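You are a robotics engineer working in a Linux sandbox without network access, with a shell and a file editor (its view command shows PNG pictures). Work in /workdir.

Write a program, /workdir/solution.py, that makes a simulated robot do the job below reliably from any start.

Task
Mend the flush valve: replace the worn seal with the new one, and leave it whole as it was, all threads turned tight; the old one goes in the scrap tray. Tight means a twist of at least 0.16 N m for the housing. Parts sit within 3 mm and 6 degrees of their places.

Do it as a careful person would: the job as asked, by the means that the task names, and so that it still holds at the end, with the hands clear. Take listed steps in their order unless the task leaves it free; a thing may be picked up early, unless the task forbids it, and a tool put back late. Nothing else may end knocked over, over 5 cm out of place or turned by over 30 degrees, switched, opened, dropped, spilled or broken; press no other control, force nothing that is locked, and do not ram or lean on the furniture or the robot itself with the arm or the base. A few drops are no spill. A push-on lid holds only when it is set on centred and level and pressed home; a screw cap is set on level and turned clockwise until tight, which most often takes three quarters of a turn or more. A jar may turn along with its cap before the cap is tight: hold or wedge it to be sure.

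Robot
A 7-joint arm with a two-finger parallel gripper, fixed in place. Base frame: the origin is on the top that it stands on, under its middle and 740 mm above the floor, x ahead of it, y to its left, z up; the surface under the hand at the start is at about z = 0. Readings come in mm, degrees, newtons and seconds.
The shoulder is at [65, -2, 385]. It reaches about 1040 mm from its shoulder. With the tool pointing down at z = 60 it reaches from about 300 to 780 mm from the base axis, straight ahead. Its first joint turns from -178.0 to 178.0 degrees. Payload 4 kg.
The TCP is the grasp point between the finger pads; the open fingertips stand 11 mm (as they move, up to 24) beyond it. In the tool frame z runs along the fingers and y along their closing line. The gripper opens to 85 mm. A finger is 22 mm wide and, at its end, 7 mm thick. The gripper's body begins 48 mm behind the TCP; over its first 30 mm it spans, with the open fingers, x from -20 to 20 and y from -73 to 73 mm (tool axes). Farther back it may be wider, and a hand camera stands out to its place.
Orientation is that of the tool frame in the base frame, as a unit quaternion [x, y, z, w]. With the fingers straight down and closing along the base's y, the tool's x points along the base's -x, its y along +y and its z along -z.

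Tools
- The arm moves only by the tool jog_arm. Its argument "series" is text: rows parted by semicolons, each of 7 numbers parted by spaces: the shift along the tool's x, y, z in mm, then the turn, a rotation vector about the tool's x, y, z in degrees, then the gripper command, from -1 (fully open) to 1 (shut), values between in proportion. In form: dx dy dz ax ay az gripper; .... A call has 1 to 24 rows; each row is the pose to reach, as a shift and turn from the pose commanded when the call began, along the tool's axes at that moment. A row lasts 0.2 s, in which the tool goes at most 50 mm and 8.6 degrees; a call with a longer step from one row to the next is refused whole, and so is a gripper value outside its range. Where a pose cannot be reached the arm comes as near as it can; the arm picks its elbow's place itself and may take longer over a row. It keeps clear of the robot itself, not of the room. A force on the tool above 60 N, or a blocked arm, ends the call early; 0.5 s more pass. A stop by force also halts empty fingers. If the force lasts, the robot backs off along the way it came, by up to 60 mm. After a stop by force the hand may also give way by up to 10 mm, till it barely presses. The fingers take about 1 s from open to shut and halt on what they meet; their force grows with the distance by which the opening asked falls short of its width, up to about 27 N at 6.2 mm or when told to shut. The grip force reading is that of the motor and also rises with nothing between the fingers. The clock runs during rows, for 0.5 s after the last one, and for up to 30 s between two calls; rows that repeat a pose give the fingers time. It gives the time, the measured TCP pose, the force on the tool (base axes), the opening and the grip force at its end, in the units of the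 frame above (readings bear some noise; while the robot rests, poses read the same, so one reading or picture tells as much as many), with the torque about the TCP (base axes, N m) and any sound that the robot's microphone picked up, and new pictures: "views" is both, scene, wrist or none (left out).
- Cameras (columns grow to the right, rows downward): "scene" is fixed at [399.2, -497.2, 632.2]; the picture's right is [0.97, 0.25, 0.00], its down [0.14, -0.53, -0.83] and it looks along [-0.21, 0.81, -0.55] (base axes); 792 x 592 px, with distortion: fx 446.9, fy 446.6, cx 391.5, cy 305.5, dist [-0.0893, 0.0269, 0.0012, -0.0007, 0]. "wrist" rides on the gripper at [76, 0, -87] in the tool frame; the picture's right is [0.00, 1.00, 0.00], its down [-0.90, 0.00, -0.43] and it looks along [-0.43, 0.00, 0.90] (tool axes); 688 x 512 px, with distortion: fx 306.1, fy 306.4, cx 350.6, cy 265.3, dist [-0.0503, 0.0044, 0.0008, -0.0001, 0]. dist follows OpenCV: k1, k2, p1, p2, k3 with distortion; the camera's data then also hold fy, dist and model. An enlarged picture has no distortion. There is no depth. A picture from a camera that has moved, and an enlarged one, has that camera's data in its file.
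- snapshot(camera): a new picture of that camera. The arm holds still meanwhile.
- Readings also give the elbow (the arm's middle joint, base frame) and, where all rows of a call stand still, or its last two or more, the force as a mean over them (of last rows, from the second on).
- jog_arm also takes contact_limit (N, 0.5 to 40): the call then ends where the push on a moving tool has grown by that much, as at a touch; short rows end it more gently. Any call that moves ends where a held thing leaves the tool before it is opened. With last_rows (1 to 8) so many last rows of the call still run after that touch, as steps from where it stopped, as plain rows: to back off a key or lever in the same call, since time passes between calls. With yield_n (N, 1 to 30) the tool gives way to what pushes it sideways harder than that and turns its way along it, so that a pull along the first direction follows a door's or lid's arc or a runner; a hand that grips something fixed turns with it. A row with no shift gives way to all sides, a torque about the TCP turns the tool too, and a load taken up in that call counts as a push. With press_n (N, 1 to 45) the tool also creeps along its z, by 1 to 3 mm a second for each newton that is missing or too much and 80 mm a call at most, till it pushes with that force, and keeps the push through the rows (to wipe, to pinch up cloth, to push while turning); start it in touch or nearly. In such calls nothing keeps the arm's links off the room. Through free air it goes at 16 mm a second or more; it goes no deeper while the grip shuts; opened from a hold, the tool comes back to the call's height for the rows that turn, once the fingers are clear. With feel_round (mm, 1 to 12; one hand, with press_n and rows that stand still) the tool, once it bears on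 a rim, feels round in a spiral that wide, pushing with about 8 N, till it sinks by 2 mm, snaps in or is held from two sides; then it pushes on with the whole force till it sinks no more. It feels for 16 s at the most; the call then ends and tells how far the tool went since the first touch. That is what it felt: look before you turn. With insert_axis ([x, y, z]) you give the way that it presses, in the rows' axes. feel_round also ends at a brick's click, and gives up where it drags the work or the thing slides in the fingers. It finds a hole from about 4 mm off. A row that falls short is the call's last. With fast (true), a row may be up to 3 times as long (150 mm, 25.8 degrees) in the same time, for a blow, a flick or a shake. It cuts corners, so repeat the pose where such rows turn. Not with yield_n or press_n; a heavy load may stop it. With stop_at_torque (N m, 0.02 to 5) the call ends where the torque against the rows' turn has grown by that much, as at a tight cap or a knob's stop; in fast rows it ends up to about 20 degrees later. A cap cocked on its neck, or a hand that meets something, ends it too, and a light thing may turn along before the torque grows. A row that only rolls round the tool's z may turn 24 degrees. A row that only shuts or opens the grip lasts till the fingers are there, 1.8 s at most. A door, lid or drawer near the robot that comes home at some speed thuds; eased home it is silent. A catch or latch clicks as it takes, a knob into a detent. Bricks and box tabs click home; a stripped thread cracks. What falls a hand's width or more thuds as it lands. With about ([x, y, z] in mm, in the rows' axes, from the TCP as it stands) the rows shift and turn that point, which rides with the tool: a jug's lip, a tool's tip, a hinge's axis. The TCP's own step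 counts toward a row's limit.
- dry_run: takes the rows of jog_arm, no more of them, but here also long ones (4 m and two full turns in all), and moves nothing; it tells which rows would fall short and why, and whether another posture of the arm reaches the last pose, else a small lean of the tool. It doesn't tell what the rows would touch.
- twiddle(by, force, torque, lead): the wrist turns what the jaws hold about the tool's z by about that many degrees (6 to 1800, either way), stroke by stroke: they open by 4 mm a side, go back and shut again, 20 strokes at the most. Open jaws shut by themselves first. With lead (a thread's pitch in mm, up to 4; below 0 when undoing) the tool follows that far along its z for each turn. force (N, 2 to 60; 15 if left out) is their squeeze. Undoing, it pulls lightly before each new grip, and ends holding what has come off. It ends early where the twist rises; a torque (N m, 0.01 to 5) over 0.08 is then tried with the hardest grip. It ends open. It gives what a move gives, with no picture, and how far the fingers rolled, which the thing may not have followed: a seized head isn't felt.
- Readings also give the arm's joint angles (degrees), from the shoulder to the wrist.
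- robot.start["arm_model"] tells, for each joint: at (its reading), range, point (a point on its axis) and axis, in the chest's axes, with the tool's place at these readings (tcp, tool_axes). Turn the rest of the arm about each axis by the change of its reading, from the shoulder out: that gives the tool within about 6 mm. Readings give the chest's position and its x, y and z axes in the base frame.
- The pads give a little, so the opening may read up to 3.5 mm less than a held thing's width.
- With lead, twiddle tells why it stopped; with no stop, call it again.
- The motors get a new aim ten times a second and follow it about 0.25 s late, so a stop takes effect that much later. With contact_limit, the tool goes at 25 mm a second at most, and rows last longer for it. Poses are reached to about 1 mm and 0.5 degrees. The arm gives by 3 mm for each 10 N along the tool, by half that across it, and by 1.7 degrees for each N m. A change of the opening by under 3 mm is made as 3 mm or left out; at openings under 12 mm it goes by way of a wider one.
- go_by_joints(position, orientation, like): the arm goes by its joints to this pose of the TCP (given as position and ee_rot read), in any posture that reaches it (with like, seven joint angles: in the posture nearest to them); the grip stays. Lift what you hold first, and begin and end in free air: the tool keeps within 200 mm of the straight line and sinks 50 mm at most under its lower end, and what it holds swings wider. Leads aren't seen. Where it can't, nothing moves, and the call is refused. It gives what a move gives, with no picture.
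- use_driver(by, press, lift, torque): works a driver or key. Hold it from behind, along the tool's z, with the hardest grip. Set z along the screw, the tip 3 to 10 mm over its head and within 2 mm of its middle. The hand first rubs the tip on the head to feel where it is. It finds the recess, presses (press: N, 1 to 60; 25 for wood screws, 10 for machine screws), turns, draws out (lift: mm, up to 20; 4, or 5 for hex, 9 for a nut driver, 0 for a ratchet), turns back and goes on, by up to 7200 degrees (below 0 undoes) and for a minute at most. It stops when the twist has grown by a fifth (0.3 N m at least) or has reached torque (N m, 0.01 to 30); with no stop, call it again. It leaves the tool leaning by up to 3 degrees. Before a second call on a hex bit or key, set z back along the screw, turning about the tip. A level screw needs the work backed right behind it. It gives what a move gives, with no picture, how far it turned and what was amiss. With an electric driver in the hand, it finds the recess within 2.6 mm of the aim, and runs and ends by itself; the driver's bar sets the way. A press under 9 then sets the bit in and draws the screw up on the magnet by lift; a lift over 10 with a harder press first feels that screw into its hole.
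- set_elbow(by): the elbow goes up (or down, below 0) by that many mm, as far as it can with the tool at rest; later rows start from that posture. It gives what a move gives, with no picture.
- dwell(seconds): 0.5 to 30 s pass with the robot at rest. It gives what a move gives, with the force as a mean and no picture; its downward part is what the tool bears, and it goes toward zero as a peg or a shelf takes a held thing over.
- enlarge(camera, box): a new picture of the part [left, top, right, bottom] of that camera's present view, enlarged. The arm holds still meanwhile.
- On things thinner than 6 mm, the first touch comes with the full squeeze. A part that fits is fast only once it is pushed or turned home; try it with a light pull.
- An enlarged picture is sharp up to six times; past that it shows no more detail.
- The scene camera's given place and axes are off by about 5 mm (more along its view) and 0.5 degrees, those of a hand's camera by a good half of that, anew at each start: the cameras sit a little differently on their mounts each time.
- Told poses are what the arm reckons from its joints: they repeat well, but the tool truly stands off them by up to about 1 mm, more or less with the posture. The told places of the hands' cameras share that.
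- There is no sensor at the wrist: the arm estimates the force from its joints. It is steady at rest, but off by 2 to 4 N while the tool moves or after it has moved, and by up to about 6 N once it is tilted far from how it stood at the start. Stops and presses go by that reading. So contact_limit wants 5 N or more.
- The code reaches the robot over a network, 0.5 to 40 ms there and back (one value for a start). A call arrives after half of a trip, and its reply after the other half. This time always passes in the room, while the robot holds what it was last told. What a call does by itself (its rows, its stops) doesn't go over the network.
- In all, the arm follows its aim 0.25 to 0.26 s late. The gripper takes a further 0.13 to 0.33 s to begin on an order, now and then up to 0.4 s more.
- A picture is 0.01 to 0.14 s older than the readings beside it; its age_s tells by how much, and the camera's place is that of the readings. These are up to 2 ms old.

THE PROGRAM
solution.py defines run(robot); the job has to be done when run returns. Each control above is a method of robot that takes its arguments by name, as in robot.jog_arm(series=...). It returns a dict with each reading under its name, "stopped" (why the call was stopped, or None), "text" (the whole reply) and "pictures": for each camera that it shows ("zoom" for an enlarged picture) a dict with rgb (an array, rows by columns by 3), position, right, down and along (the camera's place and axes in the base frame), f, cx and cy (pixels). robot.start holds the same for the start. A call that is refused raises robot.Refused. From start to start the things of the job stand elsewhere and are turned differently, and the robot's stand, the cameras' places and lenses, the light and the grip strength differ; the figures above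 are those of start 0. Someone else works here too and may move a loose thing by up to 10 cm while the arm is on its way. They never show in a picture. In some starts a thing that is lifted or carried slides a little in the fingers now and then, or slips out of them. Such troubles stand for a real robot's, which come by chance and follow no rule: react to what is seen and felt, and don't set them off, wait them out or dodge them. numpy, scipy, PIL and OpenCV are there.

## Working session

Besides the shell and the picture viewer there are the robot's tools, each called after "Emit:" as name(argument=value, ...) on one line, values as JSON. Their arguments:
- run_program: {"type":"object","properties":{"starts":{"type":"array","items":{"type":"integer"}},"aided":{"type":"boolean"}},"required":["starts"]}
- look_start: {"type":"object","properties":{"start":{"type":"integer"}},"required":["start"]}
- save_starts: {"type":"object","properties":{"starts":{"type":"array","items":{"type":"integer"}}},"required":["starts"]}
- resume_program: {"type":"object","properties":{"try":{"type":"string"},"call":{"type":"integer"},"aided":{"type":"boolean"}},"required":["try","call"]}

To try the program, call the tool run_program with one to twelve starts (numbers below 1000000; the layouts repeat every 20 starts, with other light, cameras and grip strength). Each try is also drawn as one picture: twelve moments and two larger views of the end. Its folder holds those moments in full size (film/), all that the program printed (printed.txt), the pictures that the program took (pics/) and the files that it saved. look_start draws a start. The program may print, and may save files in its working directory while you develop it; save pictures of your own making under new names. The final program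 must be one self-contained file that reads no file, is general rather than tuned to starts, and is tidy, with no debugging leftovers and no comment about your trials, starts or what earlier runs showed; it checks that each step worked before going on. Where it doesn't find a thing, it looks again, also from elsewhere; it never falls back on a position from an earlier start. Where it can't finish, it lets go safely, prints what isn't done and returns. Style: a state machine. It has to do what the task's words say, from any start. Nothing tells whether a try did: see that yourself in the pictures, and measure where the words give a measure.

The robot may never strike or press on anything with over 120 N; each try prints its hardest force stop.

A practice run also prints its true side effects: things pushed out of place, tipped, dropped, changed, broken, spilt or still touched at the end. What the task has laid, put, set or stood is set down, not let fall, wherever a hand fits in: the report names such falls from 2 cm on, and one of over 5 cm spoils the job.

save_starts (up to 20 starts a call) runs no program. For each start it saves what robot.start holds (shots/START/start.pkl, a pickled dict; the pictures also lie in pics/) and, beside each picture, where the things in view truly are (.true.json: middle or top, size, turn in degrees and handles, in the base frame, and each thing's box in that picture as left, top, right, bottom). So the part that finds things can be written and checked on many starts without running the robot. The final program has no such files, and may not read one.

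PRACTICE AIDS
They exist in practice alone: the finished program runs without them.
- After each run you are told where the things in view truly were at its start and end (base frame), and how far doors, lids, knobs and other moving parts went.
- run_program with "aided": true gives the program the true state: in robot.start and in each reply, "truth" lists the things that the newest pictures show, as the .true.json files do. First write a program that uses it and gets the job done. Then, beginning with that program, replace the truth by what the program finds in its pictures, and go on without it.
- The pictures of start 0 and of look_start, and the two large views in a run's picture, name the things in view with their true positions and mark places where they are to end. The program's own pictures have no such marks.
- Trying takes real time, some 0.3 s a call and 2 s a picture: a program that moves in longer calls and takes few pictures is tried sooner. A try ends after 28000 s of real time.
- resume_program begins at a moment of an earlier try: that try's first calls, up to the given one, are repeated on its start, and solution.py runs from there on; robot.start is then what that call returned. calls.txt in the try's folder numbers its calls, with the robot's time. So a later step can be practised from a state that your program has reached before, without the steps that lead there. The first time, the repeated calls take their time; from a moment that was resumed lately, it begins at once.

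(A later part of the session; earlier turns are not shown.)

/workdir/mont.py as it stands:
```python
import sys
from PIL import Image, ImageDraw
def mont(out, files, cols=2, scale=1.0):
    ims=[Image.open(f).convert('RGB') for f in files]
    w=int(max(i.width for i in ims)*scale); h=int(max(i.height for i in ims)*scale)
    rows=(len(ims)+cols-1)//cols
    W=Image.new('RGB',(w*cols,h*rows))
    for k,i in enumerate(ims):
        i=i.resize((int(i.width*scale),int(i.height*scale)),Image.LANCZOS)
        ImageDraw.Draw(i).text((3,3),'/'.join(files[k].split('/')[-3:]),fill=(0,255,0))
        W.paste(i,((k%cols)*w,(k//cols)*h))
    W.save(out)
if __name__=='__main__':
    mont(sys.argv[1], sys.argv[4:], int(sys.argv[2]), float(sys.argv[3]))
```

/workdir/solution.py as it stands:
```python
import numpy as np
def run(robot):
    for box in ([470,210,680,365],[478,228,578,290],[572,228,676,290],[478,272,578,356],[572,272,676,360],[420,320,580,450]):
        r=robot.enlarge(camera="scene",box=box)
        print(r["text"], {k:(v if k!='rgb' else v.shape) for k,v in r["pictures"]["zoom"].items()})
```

View /workdir/pics/m.png

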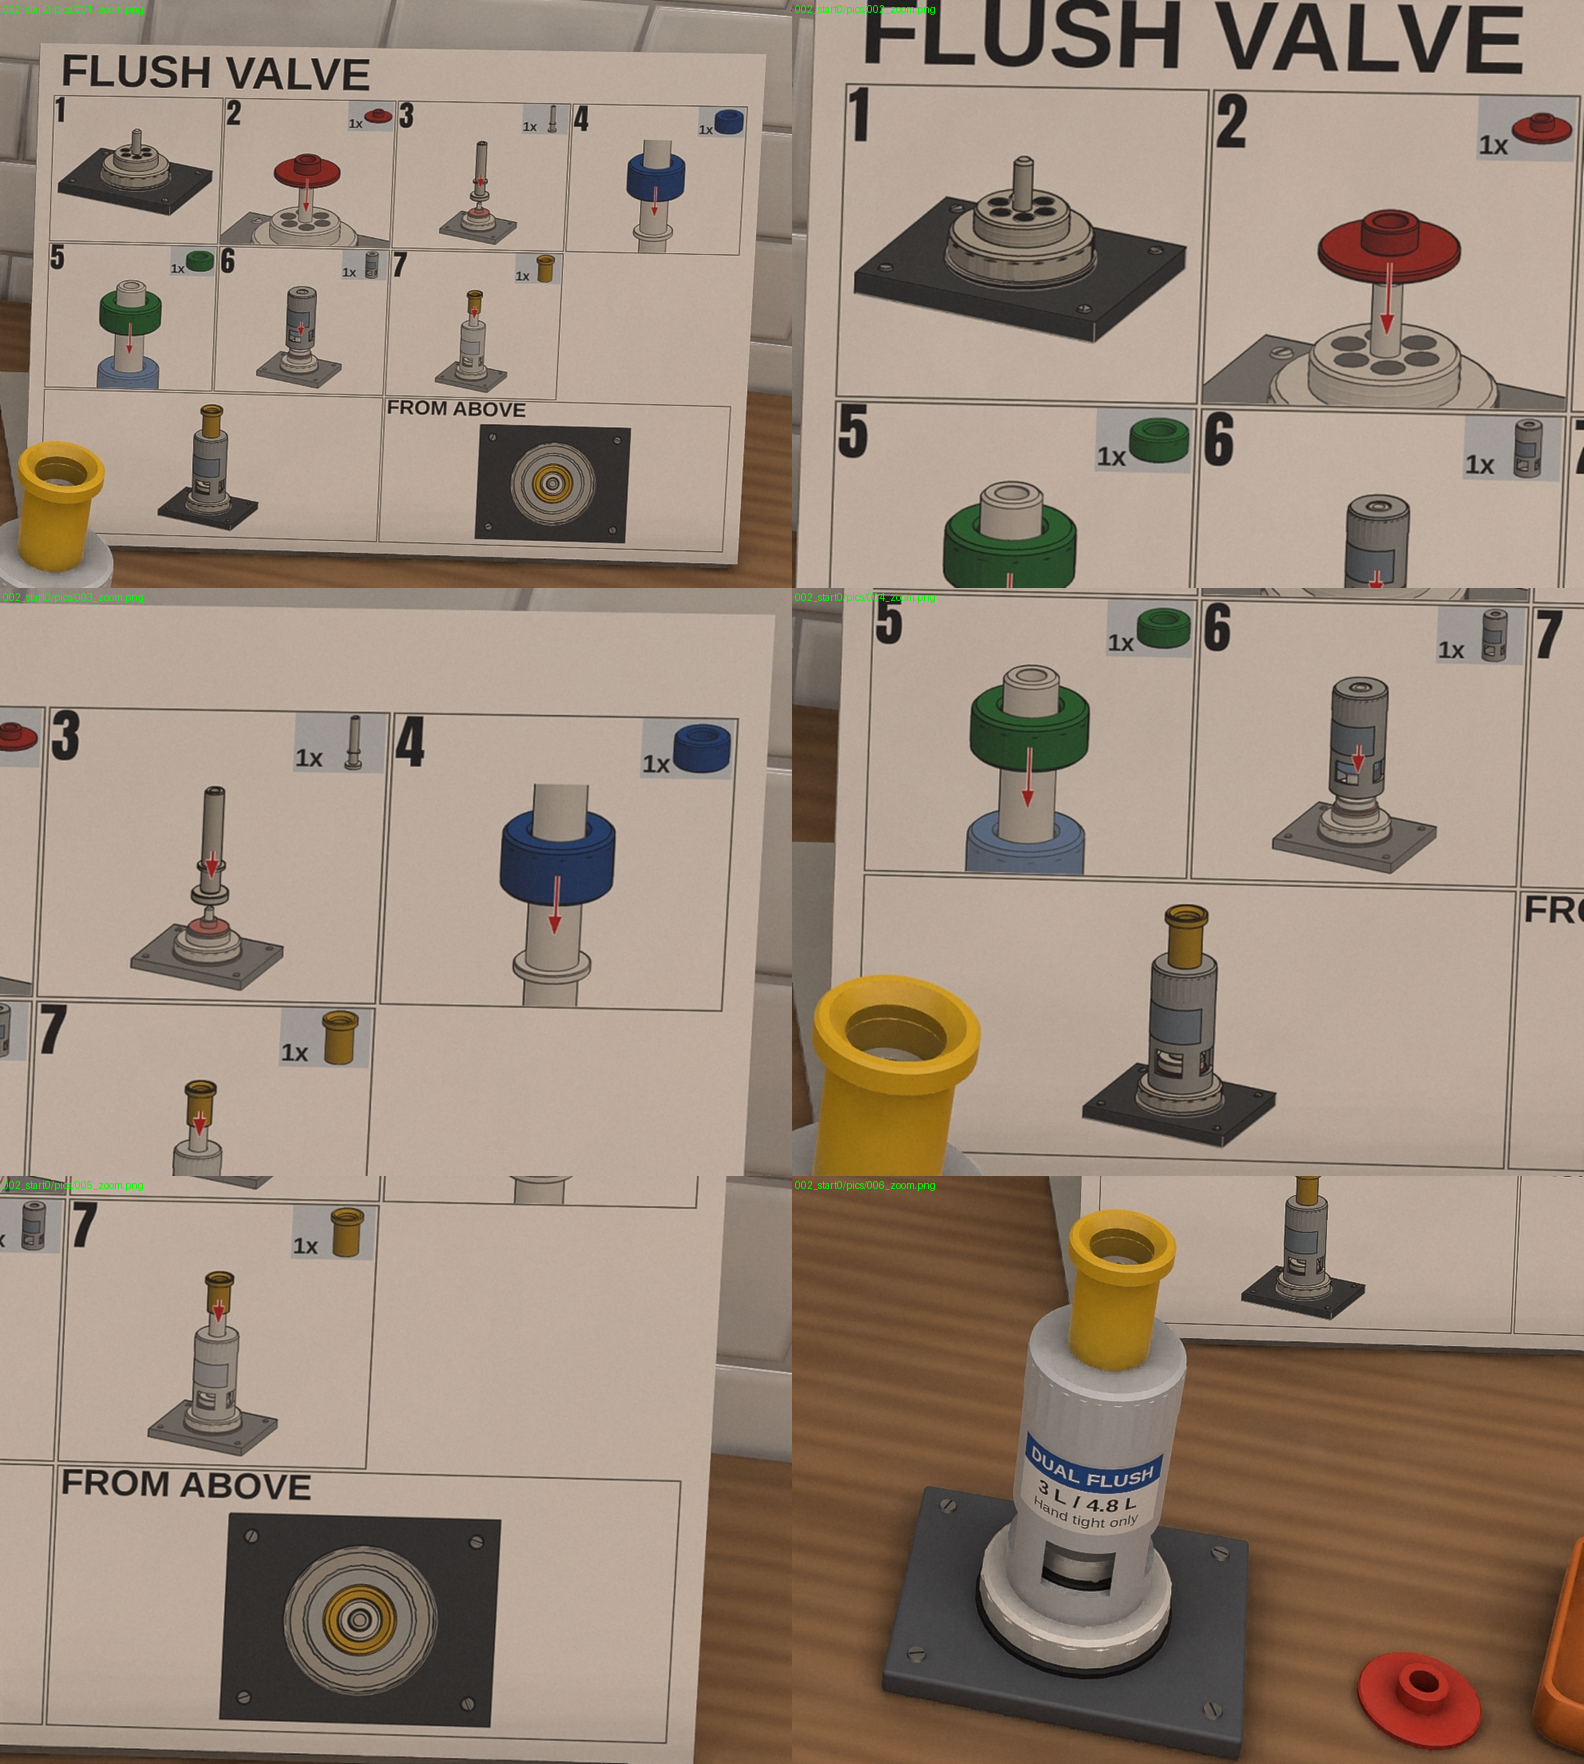

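```bash
cd /workdir; mkdir -p dev; cat > dev/xlib.py <<'EOF'
import numpy as np, cv2, pickle
from scipy.spatial.transform import Rotation as Rot

def down(yaw, lean=0.0):
    """tool pointing down; yaw 0: tool x along base -x"""
    return Rot.from_euler('z', yaw, degrees=True) * Rot.from_quat([0,1,0,0]) * Rot.from_euler('y', lean, degrees=True)

class Arm:
    def __init__(s, robot, grip=-1):
        s.r=robot; s.last=robot.start; s.g=grip
        s.sync()
    def sync(s):
        s.p=np.array(s.last['position'],float); s.R=Rot.from_quat(s.last['ee_rot'])
    def show(s,tag):
        l=s.last
        R=Rot.from_quat(l['ee_rot'])
        print(f"[{tag}] t={l['time']} p={l['position']} err={np.round(np.array(l['position'])-s.p,1)} rerr={np.round((R*s.R.inv()).as_rotvec(degrees=True),2)} F={l['contact_force']} T={l['wrist_torque']} w={l['grip_width']} gf={l['grip_force']} stop={l['stopped']}")
        known=('time','position','ee_rot','contact_force','wrist_torque','grip_width','grip_force','joint angles','elbow','chest position','chest axes')
        for line in l['text'].split('\n'):
            if not line.startswith(known): print('      >',line)
    def rows(s, poses, tag='', **kw):
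        out=[]
        for p,R,g in poses:
            d=s.R.inv().apply(p-s.p); a=(s.R.inv()*R).as_rotvec(degrees=True)
            out.append(' '.join(f'{v:.3f}' for v in [*d,*a,g]))
        s.last=s.r.jog_arm(series=';'.join(out),**kw)
        s.p,s.R,s.g=poses[-1]
        s.show(tag)
        if s.last['stopped'] or 'press_n' in kw or 'yield_n' in kw: s.sync()
        return s.last
    def move(s,p=None,R=None,step=40,astep=8,tag='move',hold=0,**kw):
        p=s.p if p is None else np.array(p,float); R=s.R if R is None else R
        rv=(s.R.inv()*R).as_rotvec(degrees=True)
        n=int(max(1,np.ceil(np.linalg.norm(p-s.p)/step),np.ceil(np.linalg.norm(rv)/astep)))
        P=[(s.p+(p-s.p)*k/n, s.R*Rot.from_rotvec(rv*k/n,degrees=True), s.g) for k in range(1,n+1)]
        P+= [P[-1]]*hold
        while P:
            r=s.rows(P[:24],tag,**kw); P=P[24:]
            if r['stopped']: break
        return r
    def width(s,w,n=1,**kw):
        g=float(np.clip(1-2*w/85,-1,1))
        return s.rows([(s.p,s.R,g)]*n,f'width {w}',**kw)
    def call(s,name,**kw):
        s.last=getattr(s.r,name)(**kw); s.show(name); s.sync(); return s.last
    def snap(s,c='wrist'):
        r=s.r.snapshot(camera=c)
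        if 'truth' in r: print('   truth',[(t['name'],t.get('centre'),t.get('yaw'),t.get('tilt')) for t in r['truth']])
        return r
    def zoom(s,c,box):
        r=s.r.enlarge(camera=c,box=list(box))
        if 'truth' in r: print('   truth',[(t['name'],t.get('centre'),t.get('yaw'),t.get('tilt')) for t in r['truth']])
        return r
EOF
cat > mk.sh <<'EOF'
#!/bin/bash
cat dev/xlib.py - > solution.py
EOF
chmod +x mk.sh; ./mk.sh <<'EOF'
def run(robot):
    a=Arm(robot)
    V=np.array([400,105,0.])
    a.move(V+[0,0,300],down(0)); a.snap()
    a.move(V+[0,0,230]); a.snap()
    a.move(V+[0,0,185],step=15); a.snap()
    a.width(0); a.snap()
    for z in (187,189,192,196,200,210,225,240):
        a.move(V+[0,0,z],step=3,hold=2)
    a.snap(); a.zoom('scene',[400,250,600,450])
    P=np.array([400,-80,0.])
    a.move(P+[0,0,240]); a.move(P+[0,0,50]); a.move(P+[0,0,30],contact_limit=6)
    a.snap()
    a.width(85); a.snap()
    a.move(P+[0,0,100]); a.snap()
    a.move(P+[0,0,240]); a.move(V+[0,0,240]); a.snap()
    a.move(V+[0,0,200]); a.snap()
    a.move(V+[0,0,142],step=10,contact_limit=8); a.snap(); a.zoom('scene',[400,250,600,450])
EOF
```

```text
(no output)
```

Emit:
run_program(starts=[0], aided=true)

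```text
start 0: the program ran to its end; ended at 33 s after 34 calls; force stops 0; side effects: none; picture: runs/003_start0/film.png
truly, at the start (base frame, mm): new seal middle [538.0, 97.0, 7.0], turned -89.0 degrees; piston middle [400.0, 105.0, 115.0], turned 0.0 degrees; overflow sleeve middle [400.0, 105.0, 174.0], turned 0.0 degrees; housing middle [400.0, 105.0, 90.0], turned 0.0 degrees; worn seal middle [400.0, 105.0, 49.0], turned 0.0 degrees; scrap top [648.0, 123.0, 4.0], turned 166.0 degrees
truly, at the end (base frame, mm): new seal middle [538.0, 97.0, 7.0], turned -89.0 degrees; piston middle [400.0, 105.0, 115.0], turned 0.0 degrees; green float middle [400.0, 105.0, 126.0], turned 0.0 degrees; overflow sleeve middle [400.0, -80.0, 25.0], turned 0.0 degrees; housing middle [400.0, 105.0, 90.0], turned 0.0 degrees; worn seal middle [400.0, 105.0, 49.0], turned 0.0 degrees; scrap top [648.0, 123.0, 4.0], turned 166.0 degrees; scrap tray middle [648.0, 123.0, 13.0], turned 166.0 degrees; leaflet middle [573.0, 423.0, 133.0], turned 11.0 degrees
('worn seal', [400.0, 105.0, 49.0], 0.0, 0), ('scrap', None, 166.0, None), ('scrap tray', [648.0, 123.0, 13.0], 166.0, 0)]
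[move] t=27.9 p=[399.6, -79.2, 240.2] err=[-0.4  0.8  0.2] rerr=[-0.11 -0.11  0.  ] F=[1.1, 0.6, 0.1] T=[-0.13, 0.14, -0.18] w=85.3 gf=0.1 stop=None
      > joints allow a turn about the tool's z of: [360.0, -60.0]
[move] t=29.4 p=[399.9, 106.4, 239.8] err=[-0.1  1.4 -0.2] rerr=[-0.23  0.   -0.11] F=[-0.5, 0.2, 0.8] T=[-0.02, -0.01, 0.07] w=85.3 gf=0.2 stop=None
      > joints allow a turn about the tool's z of: [360.0, -90.0]
   truth [('new seal', [538.0, 97.0, 7.0], -89.0, 0), ('piston', [400.0, 105.0, 115.0], 0.0, 0), ('overflow sleeve', [400.0, -80.0, 25.0], 0.0, 0), ('housing', [400.0, 105.0, 90.0], 0.0, 0), ('worn seal', [400.0, 105.0, 49.0], 0.0, 0), ('scrap', None, 166.0, None), ('scrap tray', [648.0, 123.0, 13.0], 166.0, 0), ('leaflet', [573.0, 423.0, 133.0], 11.0, 0)]
[move] t=30.2 p=[399.1, 105.8, 199.5] err=[-0.9  0.8 -0.5] rerr=[0.   0.11 0.  ] F=[0.2, -0.6, 0.6] T=[0.17, 0.05, 0.1] w=85.3 gf=0.1 stop=None
      > joints allow a turn about the tool's z of: [360.0, -80.0]
   truth [('new seal', [538.0, 97.0, 7.0], -89.0, 0), ('piston', [400.0, 105.0, 115.0], 0.0, 0), ('overflow sleeve', [400.0, -80.0, 25.0], 0.0, 0), ('housing', [400.0, 105.0, 90.0], 0.0, 0), ('worn seal', [400.0, 105.0, 49.0], 0.0, 0), ('scrap', None, 166.0, None), ('scrap tray', [648.0, 123.0, 13.0], 166.0, 0), ('leaflet', [573.0, 423.0, 133.0], 11.0, 0)]
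[move] t=33.0 p=[399.5, 105.6, 141.9] err=[-0.5  0.6 -0.1] rerr=[0. 0. 0.] F=[0.6, -0.8, 0.8] T=[0.07, 0.22, 0.1] w=85.3 gf=0.0 stop=None
      > joints allow a turn about the tool's z of: [360.0, -80.0]
   truth [('new seal', [538.0, 97.0, 7.0], -89.0, 0), ('piston', [400.0, 105.0, 115.0], 0.0, 0), ('green float', [400.0, 105.0, 126.0], 0.0, 0), ('overflow sleeve', [400.0, -80.0, 25.0], 0.0, 0), ('housing', [400.0, 105.0, 90.0], 0.0, 0), ('worn seal', [400.0, 105.0, 49.0], 0.0, 0), ('scrap', None, 166.0, None), ('scrap tray', [648.0, 123.0, 13.0], 166.0, 0), ('leaflet', [573.0, 423.0, 133.0], 11.0, 0)]
   truth [('new seal', [538.0, 97.0, 7.0], -89.0, 0), ('piston', [400.0, 105.0, 115.0], 0.0, 0), ('green float', [400.0, 105.0, 126.0], 0.0, 0), ('overflow sleeve', [400.0, -80.0, 25.0], 0.0, 0), ('housing', [400.0, 105.0, 90.0], 0.0, 0), ('worn seal', [400.0, 105.0, 49.0], 0.0, 0), ('scrap', None, 166.0, None), ('scrap tray', [648.0, 123.0, 13.0], 166.0, 0), ('leaflet', [573.0, 423.0, 133.0], 11.0, 0)]
```

```bash
cd /workdir; grep -v -e truth -e "joints allow" runs/003_start0/printed.txt; ls runs/003_start0/pics | grep png | tr '\n' ' '; python3 mont.py pics/m.png 3 0.75 $(ls runs/003_start0/pics/*.png | tail -n +3 | head -12)
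```

```text
[move] t=2.9 p=[399.2, 106.4, 301.1] err=[-0.8  1.4  1.1] rerr=[0. 0. 0.] F=[0.7, -0.2, -0.8] T=[-0.07, 0.22, -0.15] w=85.3 gf=0.1 stop=None
[move] t=3.9 p=[399.2, 106.1, 230.9] err=[-0.8  1.1  0.9] rerr=[-0.11  0.11 -0.11] F=[-1.0, 0.1, -0.3] T=[-0.15, -0.28, 0.0] w=85.3 gf=0.1 stop=None
[move] t=5.8 p=[399.7, 105.3, 184.7] err=[-0.3  0.3 -0.3] rerr=[0. 0. 0.] F=[0.8, 0.2, 0.0] T=[-0.03, 0.06, -0.01] w=85.3 gf=0.1 stop=None
[width 0] t=7.5 p=[399.7, 105.4, 184.9] err=[-0.3  0.4 -0.1] rerr=[0. 0. 0.] F=[0.4, 0.7, 0.9] T=[-0.05, -0.04, 0.0] w=37.1 gf=26.6 stop=None
      > mean force: [0.69, 0.46, 0.36]
[move] t=8.7 p=[399.9, 105.3, 187.0] err=[-0.1  0.3  0. ] rerr=[0. 0. 0.] F=[-0.5, 0.7, 0.8] T=[-0.11, -0.01, 0.0] w=37.1 gf=26.7 stop=None
      > mean force: [-0.41, 0.61, 0.58]
[move] t=9.8 p=[399.7, 105.1, 188.7] err=[-0.3  0.1 -0.3] rerr=[0. 0. 0.] F=[0.7, -0.5, -0.6] T=[-0.01, 0.17, -0.16] w=37.1 gf=26.6 stop=None
      > mean force: [0.73, -0.5, -0.5]
[move] t=11.0 p=[399.6, 105.2, 191.6] err=[-0.4  0.2 -0.4] rerr=[0. 0. 0.] F=[-1.1, 0.2, -0.9] T=[-0.01, -0.18, -0.22] w=37.1 gf=26.6 stop=None
      > mean force: [-0.92, 0.2, -0.81]
[move] t=12.3 p=[399.7, 105.0, 196.2] err=[-0.3  0.   0.2] rerr=[0. 0. 0.] F=[-0.4, -0.4, -0.2] T=[-0.07, -0.14, 0.07] w=37.1 gf=26.5 stop=None
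      > mean force: [-0.37, -0.42, -0.11]
[move] t=13.6 p=[400.2, 104.9, 199.8] err=[ 0.2 -0.1 -0.2] rerr=[0. 0. 0.] F=[-0.6, 0.8, -0.5] T=[-0.33, -0.03, -0.25] w=37.1 gf=26.9 stop=None
      > mean force: [-0.64, 0.73, -0.46]
[move] t=15.3 p=[400.1, 105.1, 210.1] err=[0.1 0.1 0.1] rerr=[0. 0. 0.] F=[-0.7, 0.0, -1.4] T=[-0.03, -0.1, -0.19] w=37.1 gf=26.4 stop=None
      > mean force: [-0.76, 0.13, -1.38]
[move] t=17.3 p=[399.7, 105.2, 225.1] err=[-0.3  0.2  0.1] rerr=[0. 0. 0.] F=[0.0, 0.4, -1.8] T=[-0.05, 0.05, -0.14] w=37.1 gf=26.7 stop=None
      > mean force: [-0.05, 0.36, -1.65]
[move] t=19.2 p=[399.9, 104.9, 240.1] err=[-0.1 -0.1  0.1] rerr=[0. 0. 0.] F=[0.7, 1.5, -0.5] T=[-0.37, 0.06, -0.06] w=37.1 gf=26.6 stop=None
      > mean force: [0.61, 1.45, -0.41]
[move] t=20.9 p=[399.5, -80.3, 239.8] err=[-0.5 -0.3 -0.2] rerr=[0.11 0.   0.  ] F=[0.4, 0.6, -1.4] T=[-0.13, 0.09, -0.06] w=37.1 gf=27.0 stop=None
[move] t=22.4 p=[399.0, -79.6, 49.5] err=[-1.   0.4 -0.5] rerr=[0.11 0.   0.  ] F=[-2.0, 1.0, -0.5] T=[-0.15, -0.42, -0.12] w=37.1 gf=26.8 stop=None
[move] t=23.9 p=[399.9, -80.4, 35.7] err=[-0.1 -0.4  5.7] rerr=[0. 0. 0.] F=[-0.8, 1.2, 0.8] T=[-0.27, -0.13, 0.05] w=37.1 gf=27.5 stop=stopped in row 1: the force on the tool changed by as much as was asked; the commanded pose now lies on the row's line, as far along as the tool got
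      > stopped in row 1: the force on the tool changed by as much as was asked; the commanded pose now lies on the row's line, as far along as the tool got
[width 85] t=25.4 p=[400.0, -80.4, 35.6] err=[ 0.1  0.  -0.1] rerr=[0. 0. 0.] F=[-0.6, 1.2, -0.1] T=[-0.26, -0.14, 0.04] w=85.3 gf=0.1 stop=None
      > mean force: [-0.65, 1.23, 0.05]
[move] t=26.5 p=[399.4, -79.9, 99.8] err=[-0.6  0.1 -0.2] rerr=[-0.11 -0.11  0.  ] F=[-0.1, -0.4, -0.1] T=[-0.07, -0.01, -0.08] w=85.3 gf=0.1 stop=None
[move] t=27.9 p=[399.6, -79.2, 240.2] err=[-0.4  0.8  0.2] rerr=[-0.11 -0.11  0.  ] F=[1.1, 0.6, 0.1] T=[-0.13, 0.14, -0.18] w=85.3 gf=0.1 stop=None
[move] t=29.4 p=[399.9, 106.4, 239.8] err=[-0.1  1.4 -0.2] rerr=[-0.23  0.   -0.11] F=[-0.5, 0.2, 0.8] T=[-0.02, -0.01, 0.07] w=85.3 gf=0.2 stop=None
[move] t=30.2 p=[399.1, 105.8, 199.5] err=[-0.9  0.8 -0.5] rerr=[0.   0.11 0.  ] F=[0.2, -0.6, 0.6] T=[0.17, 0.05, 0.1] w=85.3 gf=0.1 stop=None
[move] t=33.0 p=[399.5, 105.6, 141.9] err=[-0.5  0.6 -0.1] rerr=[0. 0. 0.] F=[0.6, -0.8, 0.8] T=[0.07, 0.22, 0.1] w=85.3 gf=0.0 stop=None
000_scene.png 000_wrist.png 002_wrist.png 004_wrist.png 007_wrist.png 009_wrist.png 020_wrist.png 021_zoom.png 026_wrist.png 028_wrist.png 030_wrist.png 034_wrist.png 036_wrist.png 039_wrist.png 040_zoom.png 
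```

View /workdir/pics/m.png

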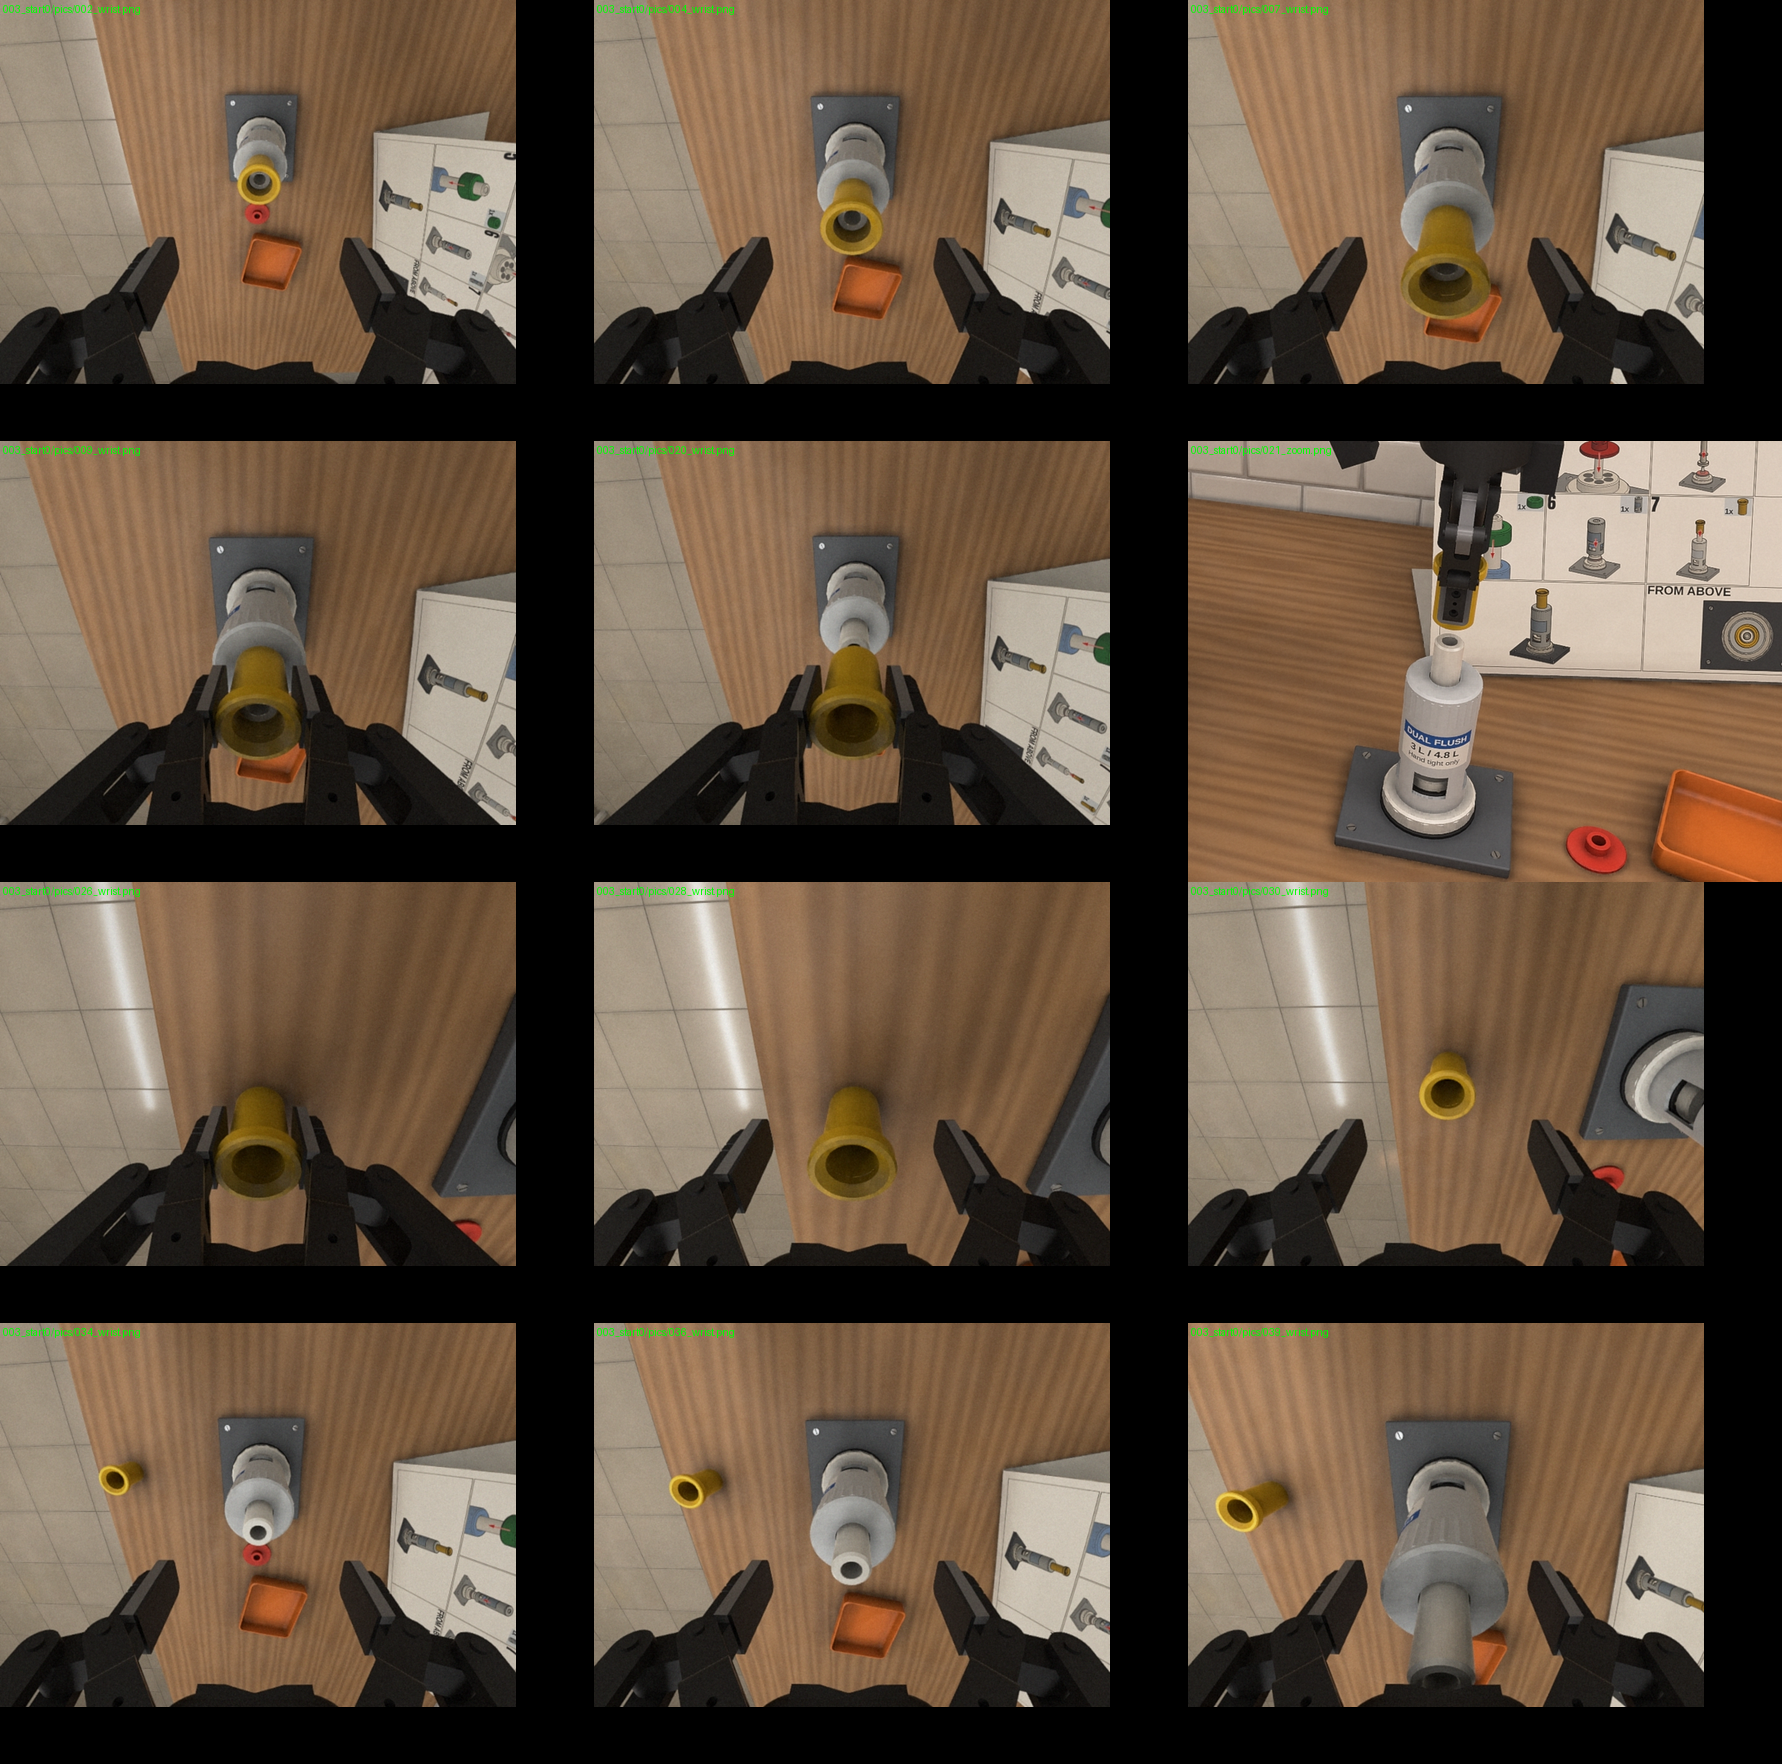

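```bash
cd /workdir; python3 - <<'EOF'
s=open('dev/xlib.py').read()
s=s.replace("'chest axes')","'chest axes','joints allow','mean force')")
s=s.replace("if 'truth' in r: print('   truth',[(t['name'],t.get('centre'),t.get('yaw'),t.get('tilt')) for t in r['truth']])","s.truth(r)")
s+='''
    def truth(s,r):
        if 'truth' in r: print('   truth',' | '.join(f"{t['name']} {t.get('centre')} {t.get('yaw')} {t.get('tilt')}" for t in r['truth'] if not t['name'].startswith(('scrap','leaf'))))
'''
open('dev/xlib.py','w').write(s)
EOF
./mk.sh <<'EOF'
def run(robot):
    a=Arm(robot)
    V=np.array([400,105,0.])
    a.move(V+[0,0,142],down(-150),astep=20,hold=2)
    print(a.last['text'])
    a.width(0); a.snap('scene')
    y=-150
    for k in range(10):
        n=2 if k<2 else 1
        for j in range(n):
            y+=20/n
            a.move(R=down(y),astep=5,hold=2)
        a.snap('scene')
    print(a.last['text'])
    print(a.snap('scene')['truth'])
EOF
```

```text
(no output)
```

Emit:
resume_program(try="003_start0", call=34, aided=true)

```text
start 0: the program ran to its end; ended at 59 s after 26 calls; force stops 0; side effects: fv housing is still touched; picture: runs/004_start0/film.png
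truly, at the start (base frame, mm): new seal middle [538.0, 97.0, 7.0], turned -89.0 degrees; piston middle [400.0, 105.0, 115.0], turned 0.0 degrees; overflow sleeve middle [400.0, 105.0, 174.0], turned 0.0 degrees; housing middle [400.0, 105.0, 90.0], turned 0.0 degrees; worn seal middle [400.0, 105.0, 49.0], turned 0.0 degrees; scrap top [648.0, 123.0, 4.0], turned 166.0 degrees
truly, at the end (base frame, mm): new seal middle [538.0, 97.0, 7.0], turned -89.0 degrees; piston middle [400.0, 105.0, 115.0], turned 0.0 degrees; green float middle [400.0, 105.0, 126.0], turned 0.0 degrees; overflow sleeve middle [400.0, -80.0, 25.0], turned 0.0 degrees; housing middle [400.0, 105.0, 92.0], turned -160.0 degrees; worn seal middle [400.0, 105.0, 49.0], turned 0.0 degrees; scrap top [648.0, 123.0, 4.0], turned 166.0 degrees; scrap tray middle [648.0, 123.0, 13.0], turned 166.0 degrees; leaflet middle [573.0, 423.0, 133.0], turned 11.0 degrees
sing [400.0, 105.0, 92.0] 160.0 0 | worn seal [400.0, 105.0, 49.0] 0.0 0
[move] t=56.7 p=[400.0, 104.5, 143.7] err=[ 0.  -0.5  1.7] rerr=[-0.22 -0.06  0.02] F=[-2.5, -0.2, 6.0] T=[-0.28, -0.18, -0.22] w=58.0 gf=26.7 stop=None
   truth new seal [538.0, 97.0, 7.0] -89.0 0 | piston [400.0, 105.0, 115.0] 0.0 0 | overflow sleeve [400.0, -80.0, 25.0] 0.0 0 | housing [400.0, 105.0, 92.0] -180.0 0 | worn seal [400.0, 105.0, 49.0] 0.0 0
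[move] t=58.7 p=[400.0, 104.5, 143.9] err=[ 0.  -0.5  1.9] rerr=[-0.16 -0.2   0.16] F=[-1.0, 1.2, 5.7] T=[-0.32, 0.13, -0.22] w=58.0 gf=26.9 stop=None
   truth new seal [538.0, 97.0, 7.0] -89.0 0 | piston [400.0, 105.0, 115.0] 0.0 0 | overflow sleeve [400.0, -80.0, 25.0] 0.0 0 | housing [400.0, 105.0, 92.0] -160.0 0 | worn seal [400.0, 105.0, 49.0] 0.0 0
time: 58.7
position: [400.0, 104.5, 143.9]
ee_rot: [-0.424, 0.906, -0.002, 0.001]
contact_force: [-1.0, 1.2, 5.7]
mean force: [-0.93, 0.82, 5.59]
wrist_torque: [-0.32, 0.13, -0.22]
grip_width: 58.0
grip_force: 26.9
joint angles: [-15.2, 42.7, -46.5, 122.1, 52.9, 38.2, 161.5]
elbow: [330.1, -80.9, 697.2]
joints allow a turn about the tool's z of: [360.0, -30.0]
chest position: [0.0, -0.0, 384.8]
chest axes: [[1.0, 0.0, 0.0001], [0.0, 1.0, 0.0], [-0.0001, 0.0, 1.0]]
   truth new seal [538.0, 97.0, 7.0] -89.0 0 | piston [400.0, 105.0, 115.0] 0.0 0 | overflow sleeve [400.0, -80.0, 25.0] 0.0 0 | housing [400.0, 105.0, 92.0] -160.0 0 | worn seal [400.0, 105.0, 49.0] 0.0 0
[{'name': 'new seal', 'centre': [538.0, 97.0, 7.0], 'size': [47.0, 47.0, 13.0], 'yaw': -89.0, 'tilt': 0, 'foot_top_z': [0.0, 13.0]}, {'name': 'piston', 'centre': [400.0, 105.0, 115.0], 'size': [42.0, 42.0, 138.0], 'yaw': 0.0, 'tilt': 0, 'foot_top_z': [46.0, 184.0]}, {'name': 'overflow sleeve', 'centre': [400.0, -80.0, 25.0], 'size': [38.0, 38.0, 50.0], 'yaw': 0.0, 'tilt': 0, 'foot_top_z': [0.0, 50.0]}, {'name': 'housing', 'centre': [400.0, 105.0, 92.0], 'size': [58.0, 58.0, 119.0], 'yaw': -160.0, 'tilt': 0, 'foot_top_z': [32.0, 151.0]}, {'name': 'worn seal', 'centre': [400.0, 105.0, 49.0], 'size': [47.0, 47.0, 13.0], 'yaw': 0.0, 'tilt': 0, 'foot_top_z': [42.0, 55.0]}, {'name': 'scrap', 'top': [648.0, 123.0, 4.0], 'size': [114.0, 94.0], 'yaw': 166.0}, {'name':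 'scrap tray', 'centre': [648.0, 123.0, 13.0], 'size': [120.0, 100.0, 26.0], 'yaw': 166.0, 'tilt': 0, 'foot_top_z': [0.0, 26.0]}, {'name': 'leaflet', 'centre': [573.0, 423.0, 133.0], 'size': [420.0, 193.0, 265.0], 'yaw': 11.0, 'tilt': 0, 'foot_top_z': [0.0, 265.0]}]
```

```bash
cd /workdir; cat runs/004_start0/printed.txt | sed -e 's/truth.*housing/housing/' | cut -c1-200 | head -50
```

```text
[move] t=36.0 p=[400.7, 104.4, 141.6] err=[ 0.7 -0.6 -0.4] rerr=[ 0.11  0.03 -0.09] F=[0.4, 0.5, -0.3] T=[-0.25, -0.02, 0.08] w=85.3 gf=0.1 stop=None
time: 36.0
position: [400.7, 104.4, 141.6]
ee_rot: [0.966, 0.258, 0.0, -0.001]
contact_force: [0.4, 0.5, -0.3]
mean force: [-0.01, 0.1, -0.06]
wrist_torque: [-0.25, -0.02, 0.08]
grip_width: 85.3
grip_force: 0.1
joint angles: [20.8, 32.8, 5.5, 123.3, -7.6, 24.2, 20.7]
elbow: [276.1, 76.0, 738.0]
joints allow a turn about the tool's z of: [260.0, -230.0]
chest position: [0.0, -0.0, 384.8]
chest axes: [[1.0, 0.0, 0.0], [0.0, 1.0, 0.0], [0.0, 0.0, 1.0]]
[width 0] t=38.0 p=[400.3, 104.6, 141.7] err=[ 0.3 -0.4 -0.3] rerr=[0.22 0.06 0.02] F=[-1.2, 0.6, -0.2] T=[-0.1, -0.24, 0.02] w=58.0 gf=26.6 stop=None
   housing [400.0, 105.0, 90.0] 0.0 0 | worn seal [400.0, 105.0, 49.0] 0.0 0
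[move] t=39.5 p=[400.3, 104.6, 141.8] err=[ 0.3 -0.4 -0.2] rerr=[ 0.18  0.19 -0.12] F=[-0.1, 0.6, 0.8] T=[-0.11, -0.01, -0.28] w=58.0 gf=27.1 stop=None
[move] t=40.8 p=[400.3, 104.7, 142.0] err=[ 0.3 -0.3  0. ] rerr=[ 0.16  0.2  -0.46] F=[-0.3, -2.0, 0.2] T=[0.14, -0.04, -0.29] w=58.0 gf=26.3 stop=None
   housing [400.0, 105.0, 90.0] 20.0 0 | worn seal [400.0, 105.0, 49.0] 0.0 0
[move] t=42.4 p=[400.3, 104.7, 142.1] err=[ 0.3 -0.3  0.1] rerr=[ 0.04  0.16 -0.1 ] F=[0.0, 0.6, -0.1] T=[-0.17, -0.02, 0.01] w=58.0 gf=26.4 stop=None
[move] t=43.7 p=[400.2, 104.8, 142.1] err=[ 0.2 -0.2  0.1] rerr=[0.03 0.16 0.05] F=[-0.3, 0.3, 0.8] T=[-0.08, -0.04, -0.08] w=58.0 gf=27.0 stop=None
   housing [400.0, 105.0, 90.0] 40.0 0 | worn seal [400.0, 105.0, 49.0] 0.0 0
[move] t=45.7 p=[400.2, 104.9, 142.3] err=[ 0.2 -0.1  0.3] rerr=[-0.    0.16  0.08] F=[-0.1, 0.2, 2.9] T=[-0.07, 0.13, -0.17] w=58.0 gf=26.3 stop=None
   housing [400.0, 105.0, 90.0] 60.0 0 | worn seal [400.0, 105.0, 49.0] 0.0 0
[move] t=47.5 p=[400.1, 104.8, 142.5] err=[ 0.1 -0.2  0.5] rerr=[-0.03  0.16  0.11] F=[0.0, 0.0, 3.3] T=[-0.03, 0.14, -0.26] w=58.0 gf=26.2 stop=None
   housing [400.0, 105.0, 91.0] 80.0 0 | worn seal [400.0, 105.0, 49.0] 0.0 0
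[move] t=49.5 p=[400.0, 104.9, 143.0] err=[ 0.  -0.1  1. ] rerr=[-0.06  0.15 -0.05] F=[-0.8, 0.1, 2.9] T=[0.03, 0.12, -0.18] w=58.0 gf=26.2 stop=None
   housing [400.0, 105.0, 91.0] 100.0 0 | worn seal [400.0, 105.0, 49.0] 0.0 0
[move] t=51.2 p=[400.0, 104.9, 143.2] err=[ 0.  -0.1  1.2] rerr=[-0.22  0.06 -0.16] F=[-1.7, -0.7, 3.5] T=[-0.13, -0.12, -0.07] w=58.0 gf=26.5 stop=None
   housing [400.0, 105.0, 91.0] 120.0 0 | worn seal [400.0, 105.0, 49.0] 0.0 0
[move] t=53.2 p=[399.9, 104.8, 143.4] err=[-0.1 -0.2  1.4] rerr=[-0.24 -0.09  0.13] F=[-1.9, -0.2, 2.5] T=[-0.28, -0.21, 0.01] w=58.0 gf=26.4 stop=None
   housing [400.0, 105.0, 91.0] 140.0 0 | worn seal [400.0, 105.0, 49.0] 0.0 0
[move] t=55.0 p=[400.0, 104.6, 143.5] err=[ 0.  -0.4  1.5] rerr=[-0.23 -0.02  0.1 ] F=[-3.4, -0.1, 5.4] T=[-0.07, 0.06, -0.06] w=58.0 gf=26.9 stop=None
   housing [400.0, 105.0, 92.0] 160.0 0 | worn seal [400.0, 105.0, 49.0] 0.0 0
[move] t=56.7 p=[400.0, 104.5, 143.7] err=[ 0.  -0.5  1.7] rerr=[-0.22 -0.06  0.02] F=[-2.5, -0.2, 6.0] T=[-0.28, -0.18, -0.22] w=58.0 gf=26.7 stop=None
   housing [400.0, 105.0, 92.0] -180.0 0 | worn seal [400.0, 105.0, 49.0] 0.0 0
[move] t=58.7 p=[400.0, 104.5, 143.9] err=[ 0.  -0.5  1.9] rerr=[-0.16 -0.2   0.16] F=[-1.0, 1.2, 5.7] T=[-0.32, 0.13, -0.22] w=58.0 gf=26.9 stop=None
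   housing [400.0, 105.0, 92.0] -160.0 0 | worn seal [400.0, 105.0, 49.0] 0.0 0
time: 58.7
position: [400.0, 104.5, 143.9]
ee_rot: [-0.424, 0.906, -0.002, 0.001]
contact_force: [-1.0, 1.2, 5.7]
mean force: [-0.93, 0.82, 5.59]
wrist_torque: [-0.32, 0.13, -0.22]
grip_width: 58.0
grip_force: 26.9
joint angles: [-15.2, 42.7, -46.5, 122.1, 52.9, 38.2, 161.5]
elbow: [330.1, -80.9, 697.2]
joints allow a turn about the tool's z of: [360.0, -30.0]
chest position: [0.0, -0.0, 384.8]
```

```bash
cd /workdir; ./mk.sh <<'EOF'
def run(robot):
    a=Arm(robot)
    V=np.array([400,105,0.])
    a.move(V+[0,0,142],down(-90),astep=20,hold=2)
    a.width(66)
    for k in range(4):
        r=a.call('twiddle',by=-360,force=25,lead=-4)
        print({k:v for k,v in r.items() if k not in('text','pictures','truth')})
        a.snap('scene')
        if r['grip_force']>5: break
    a.zoom('scene',[400,250,600,450])
EOF
```

```text
(no output)
```

Emit:
resume_program(try="003_start0", call=34, aided=true)

```text
start 0: the program ran to its end; ended at 103 s after 7 calls; force stops 0; side effects: fv housing is still touched; picture: runs/005_start0/film.png
truly, at the start (base frame, mm): new seal middle [538.0, 97.0, 7.0], turned -89.0 degrees; piston middle [400.0, 105.0, 115.0], turned 0.0 degrees; overflow sleeve middle [400.0, 105.0, 174.0], turned 0.0 degrees; housing middle [400.0, 105.0, 90.0], turned 0.0 degrees; worn seal middle [400.0, 105.0, 49.0], turned 0.0 degrees; scrap top [648.0, 123.0, 4.0], turned 166.0 degrees
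truly, at the end (base frame, mm): new seal middle [538.0, 97.0, 7.0], turned -89.0 degrees; piston middle [400.0, 105.0, 115.0], turned 0.0 degrees; overflow sleeve middle [400.0, -80.0, 25.0], turned 0.0 degrees; housing middle [400.0, 105.0, 101.0], turned -30.0 degrees; worn seal middle [400.0, 105.0, 49.0], turned 0.0 degrees; scrap top [648.0, 123.0, 4.0], turned 166.0 degrees; scrap tray middle [648.0, 123.0, 13.0], turned 166.0 degrees; leaflet middle [573.0, 423.0, 133.0], turned 11.0 degrees
6] F=[1.0, -0.2, -0.8] T=[-0.19, 0.18, -0.12] w=85.3 gf=0.1 stop=None
[width 66] t=36.5 p=[400.4, 104.5, 141.9] err=[ 0.4 -0.5 -0.1] rerr=[ 0.24 -0.08 -0.08] F=[0.8, -0.1, -0.6] T=[-0.21, 0.16, -0.12] w=65.9 gf=0.1 stop=None
[twiddle] t=77.1 p=[400.0, 104.7, 146.5] err=[ 0.  -0.3  4.5] rerr=[ 0.08  0.24 -0.16] F=[-0.2, -0.6, -0.5] T=[0.04, 0.0, -0.12] w=72.0 gf=0.0 stop=None
      > fingers rolled: -360.0
      > strokes: 4
{'stopped': None, 'time': 77.1, 'position': [400.0, 104.7, 146.5], 'ee_rot': [0.708, 0.706, -0.001, -0.002], 'contact_force': [-0.2, -0.6, -0.5], 'mean force': [-0.21, -0.64, -0.36], 'wrist_torque': [0.04, 0.0, -0.12], 'grip_width': 72.0, 'grip_force': 0.0, 'joint angles': [4.0, 33.8, -17.4, 122.4, 21.3, 26.8, 52.1], 'elbow': [292.0, 10.1, 736.0], 'chest position': [0.0, -0.0, 384.8], 'chest axes': [[1.0, 0.0, 0.0], [0.0, 1.0, 0.0], [0.0, 0.0, 1.0]], 'fingers rolled': -360.0, 'strokes': 4}
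   truth new seal [538.0, 97.0, 7.0] -89.0 0 | piston [400.0, 105.0, 115.0] 0.0 0 | green float [400.0, 105.0, 126.0] 0.0 0 | overflow sleeve [400.0, -80.0, 25.0] 0.0 0 | housing [400.0, 105.0, 94.0] 0.0 0 | worn seal [400.0, 105.0, 49.0] 0.0 0
[twiddle] t=102.7 p=[399.9, 104.4, 154.4] err=[-0.1 -0.3  7.9] rerr=[-4.0000e-02 -8.0000e-02  1.5006e+02] F=[-0.8, 2.0, -1.3] T=[-0.28, -0.16, -0.13] w=58.0 gf=26.3 stop=it has come off its thread and is still held
      > fingers rolled: -330.0
      > strokes: 3
      > stopped: it has come off its thread and is still held
{'stopped': 'it has come off its thread and is still held', 'time': 102.7, 'position': [399.9, 104.4, 154.4], 'ee_rot': [-0.499, 0.866, -0.002, 0.001], 'contact_force': [-0.8, 2.0, -1.3], 'wrist_torque': [-0.28, -0.16, -0.13], 'grip_width': 58.0, 'grip_force': 26.3, 'joint angles': [-21.7, 47.1, -58.3, 121.6, 59.1, 46.9, 165.1], 'elbow': [340.1, -121.2, 675.0], 'chest position': [0.0, -0.0, 384.8], 'chest axes': [[1.0, 0.0, 0.0], [0.0, 1.0, 0.0], [0.0, 0.0, 1.0]], 'fingers rolled': -330.0, 'strokes': 3}
   truth new seal [538.0, 97.0, 7.0] -89.0 0 | piston [400.0, 105.0, 115.0] 0.0 0 | green float [400.0, 105.0, 126.0] 0.0 0 | overflow sleeve [400.0, -80.0, 25.0] 0.0 0 | housing [400.0, 105.0, 101.0] -30.0 0 | worn seal [400.0, 105.0, 49.0] 0.0 0
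   truth new seal [538.0, 97.0, 7.0] -89.0 0 | piston [400.0, 105.0, 115.0] 0.0 0 | green float [400.0, 105.0, 126.0] 0.0 0 | overflow sleeve [400.0, -80.0, 25.0] 0.0 0 | housing [400.0, 105.0, 101.0] -30.0 0 | worn seal [400.0, 105.0, 49.0] 0.0 0
```

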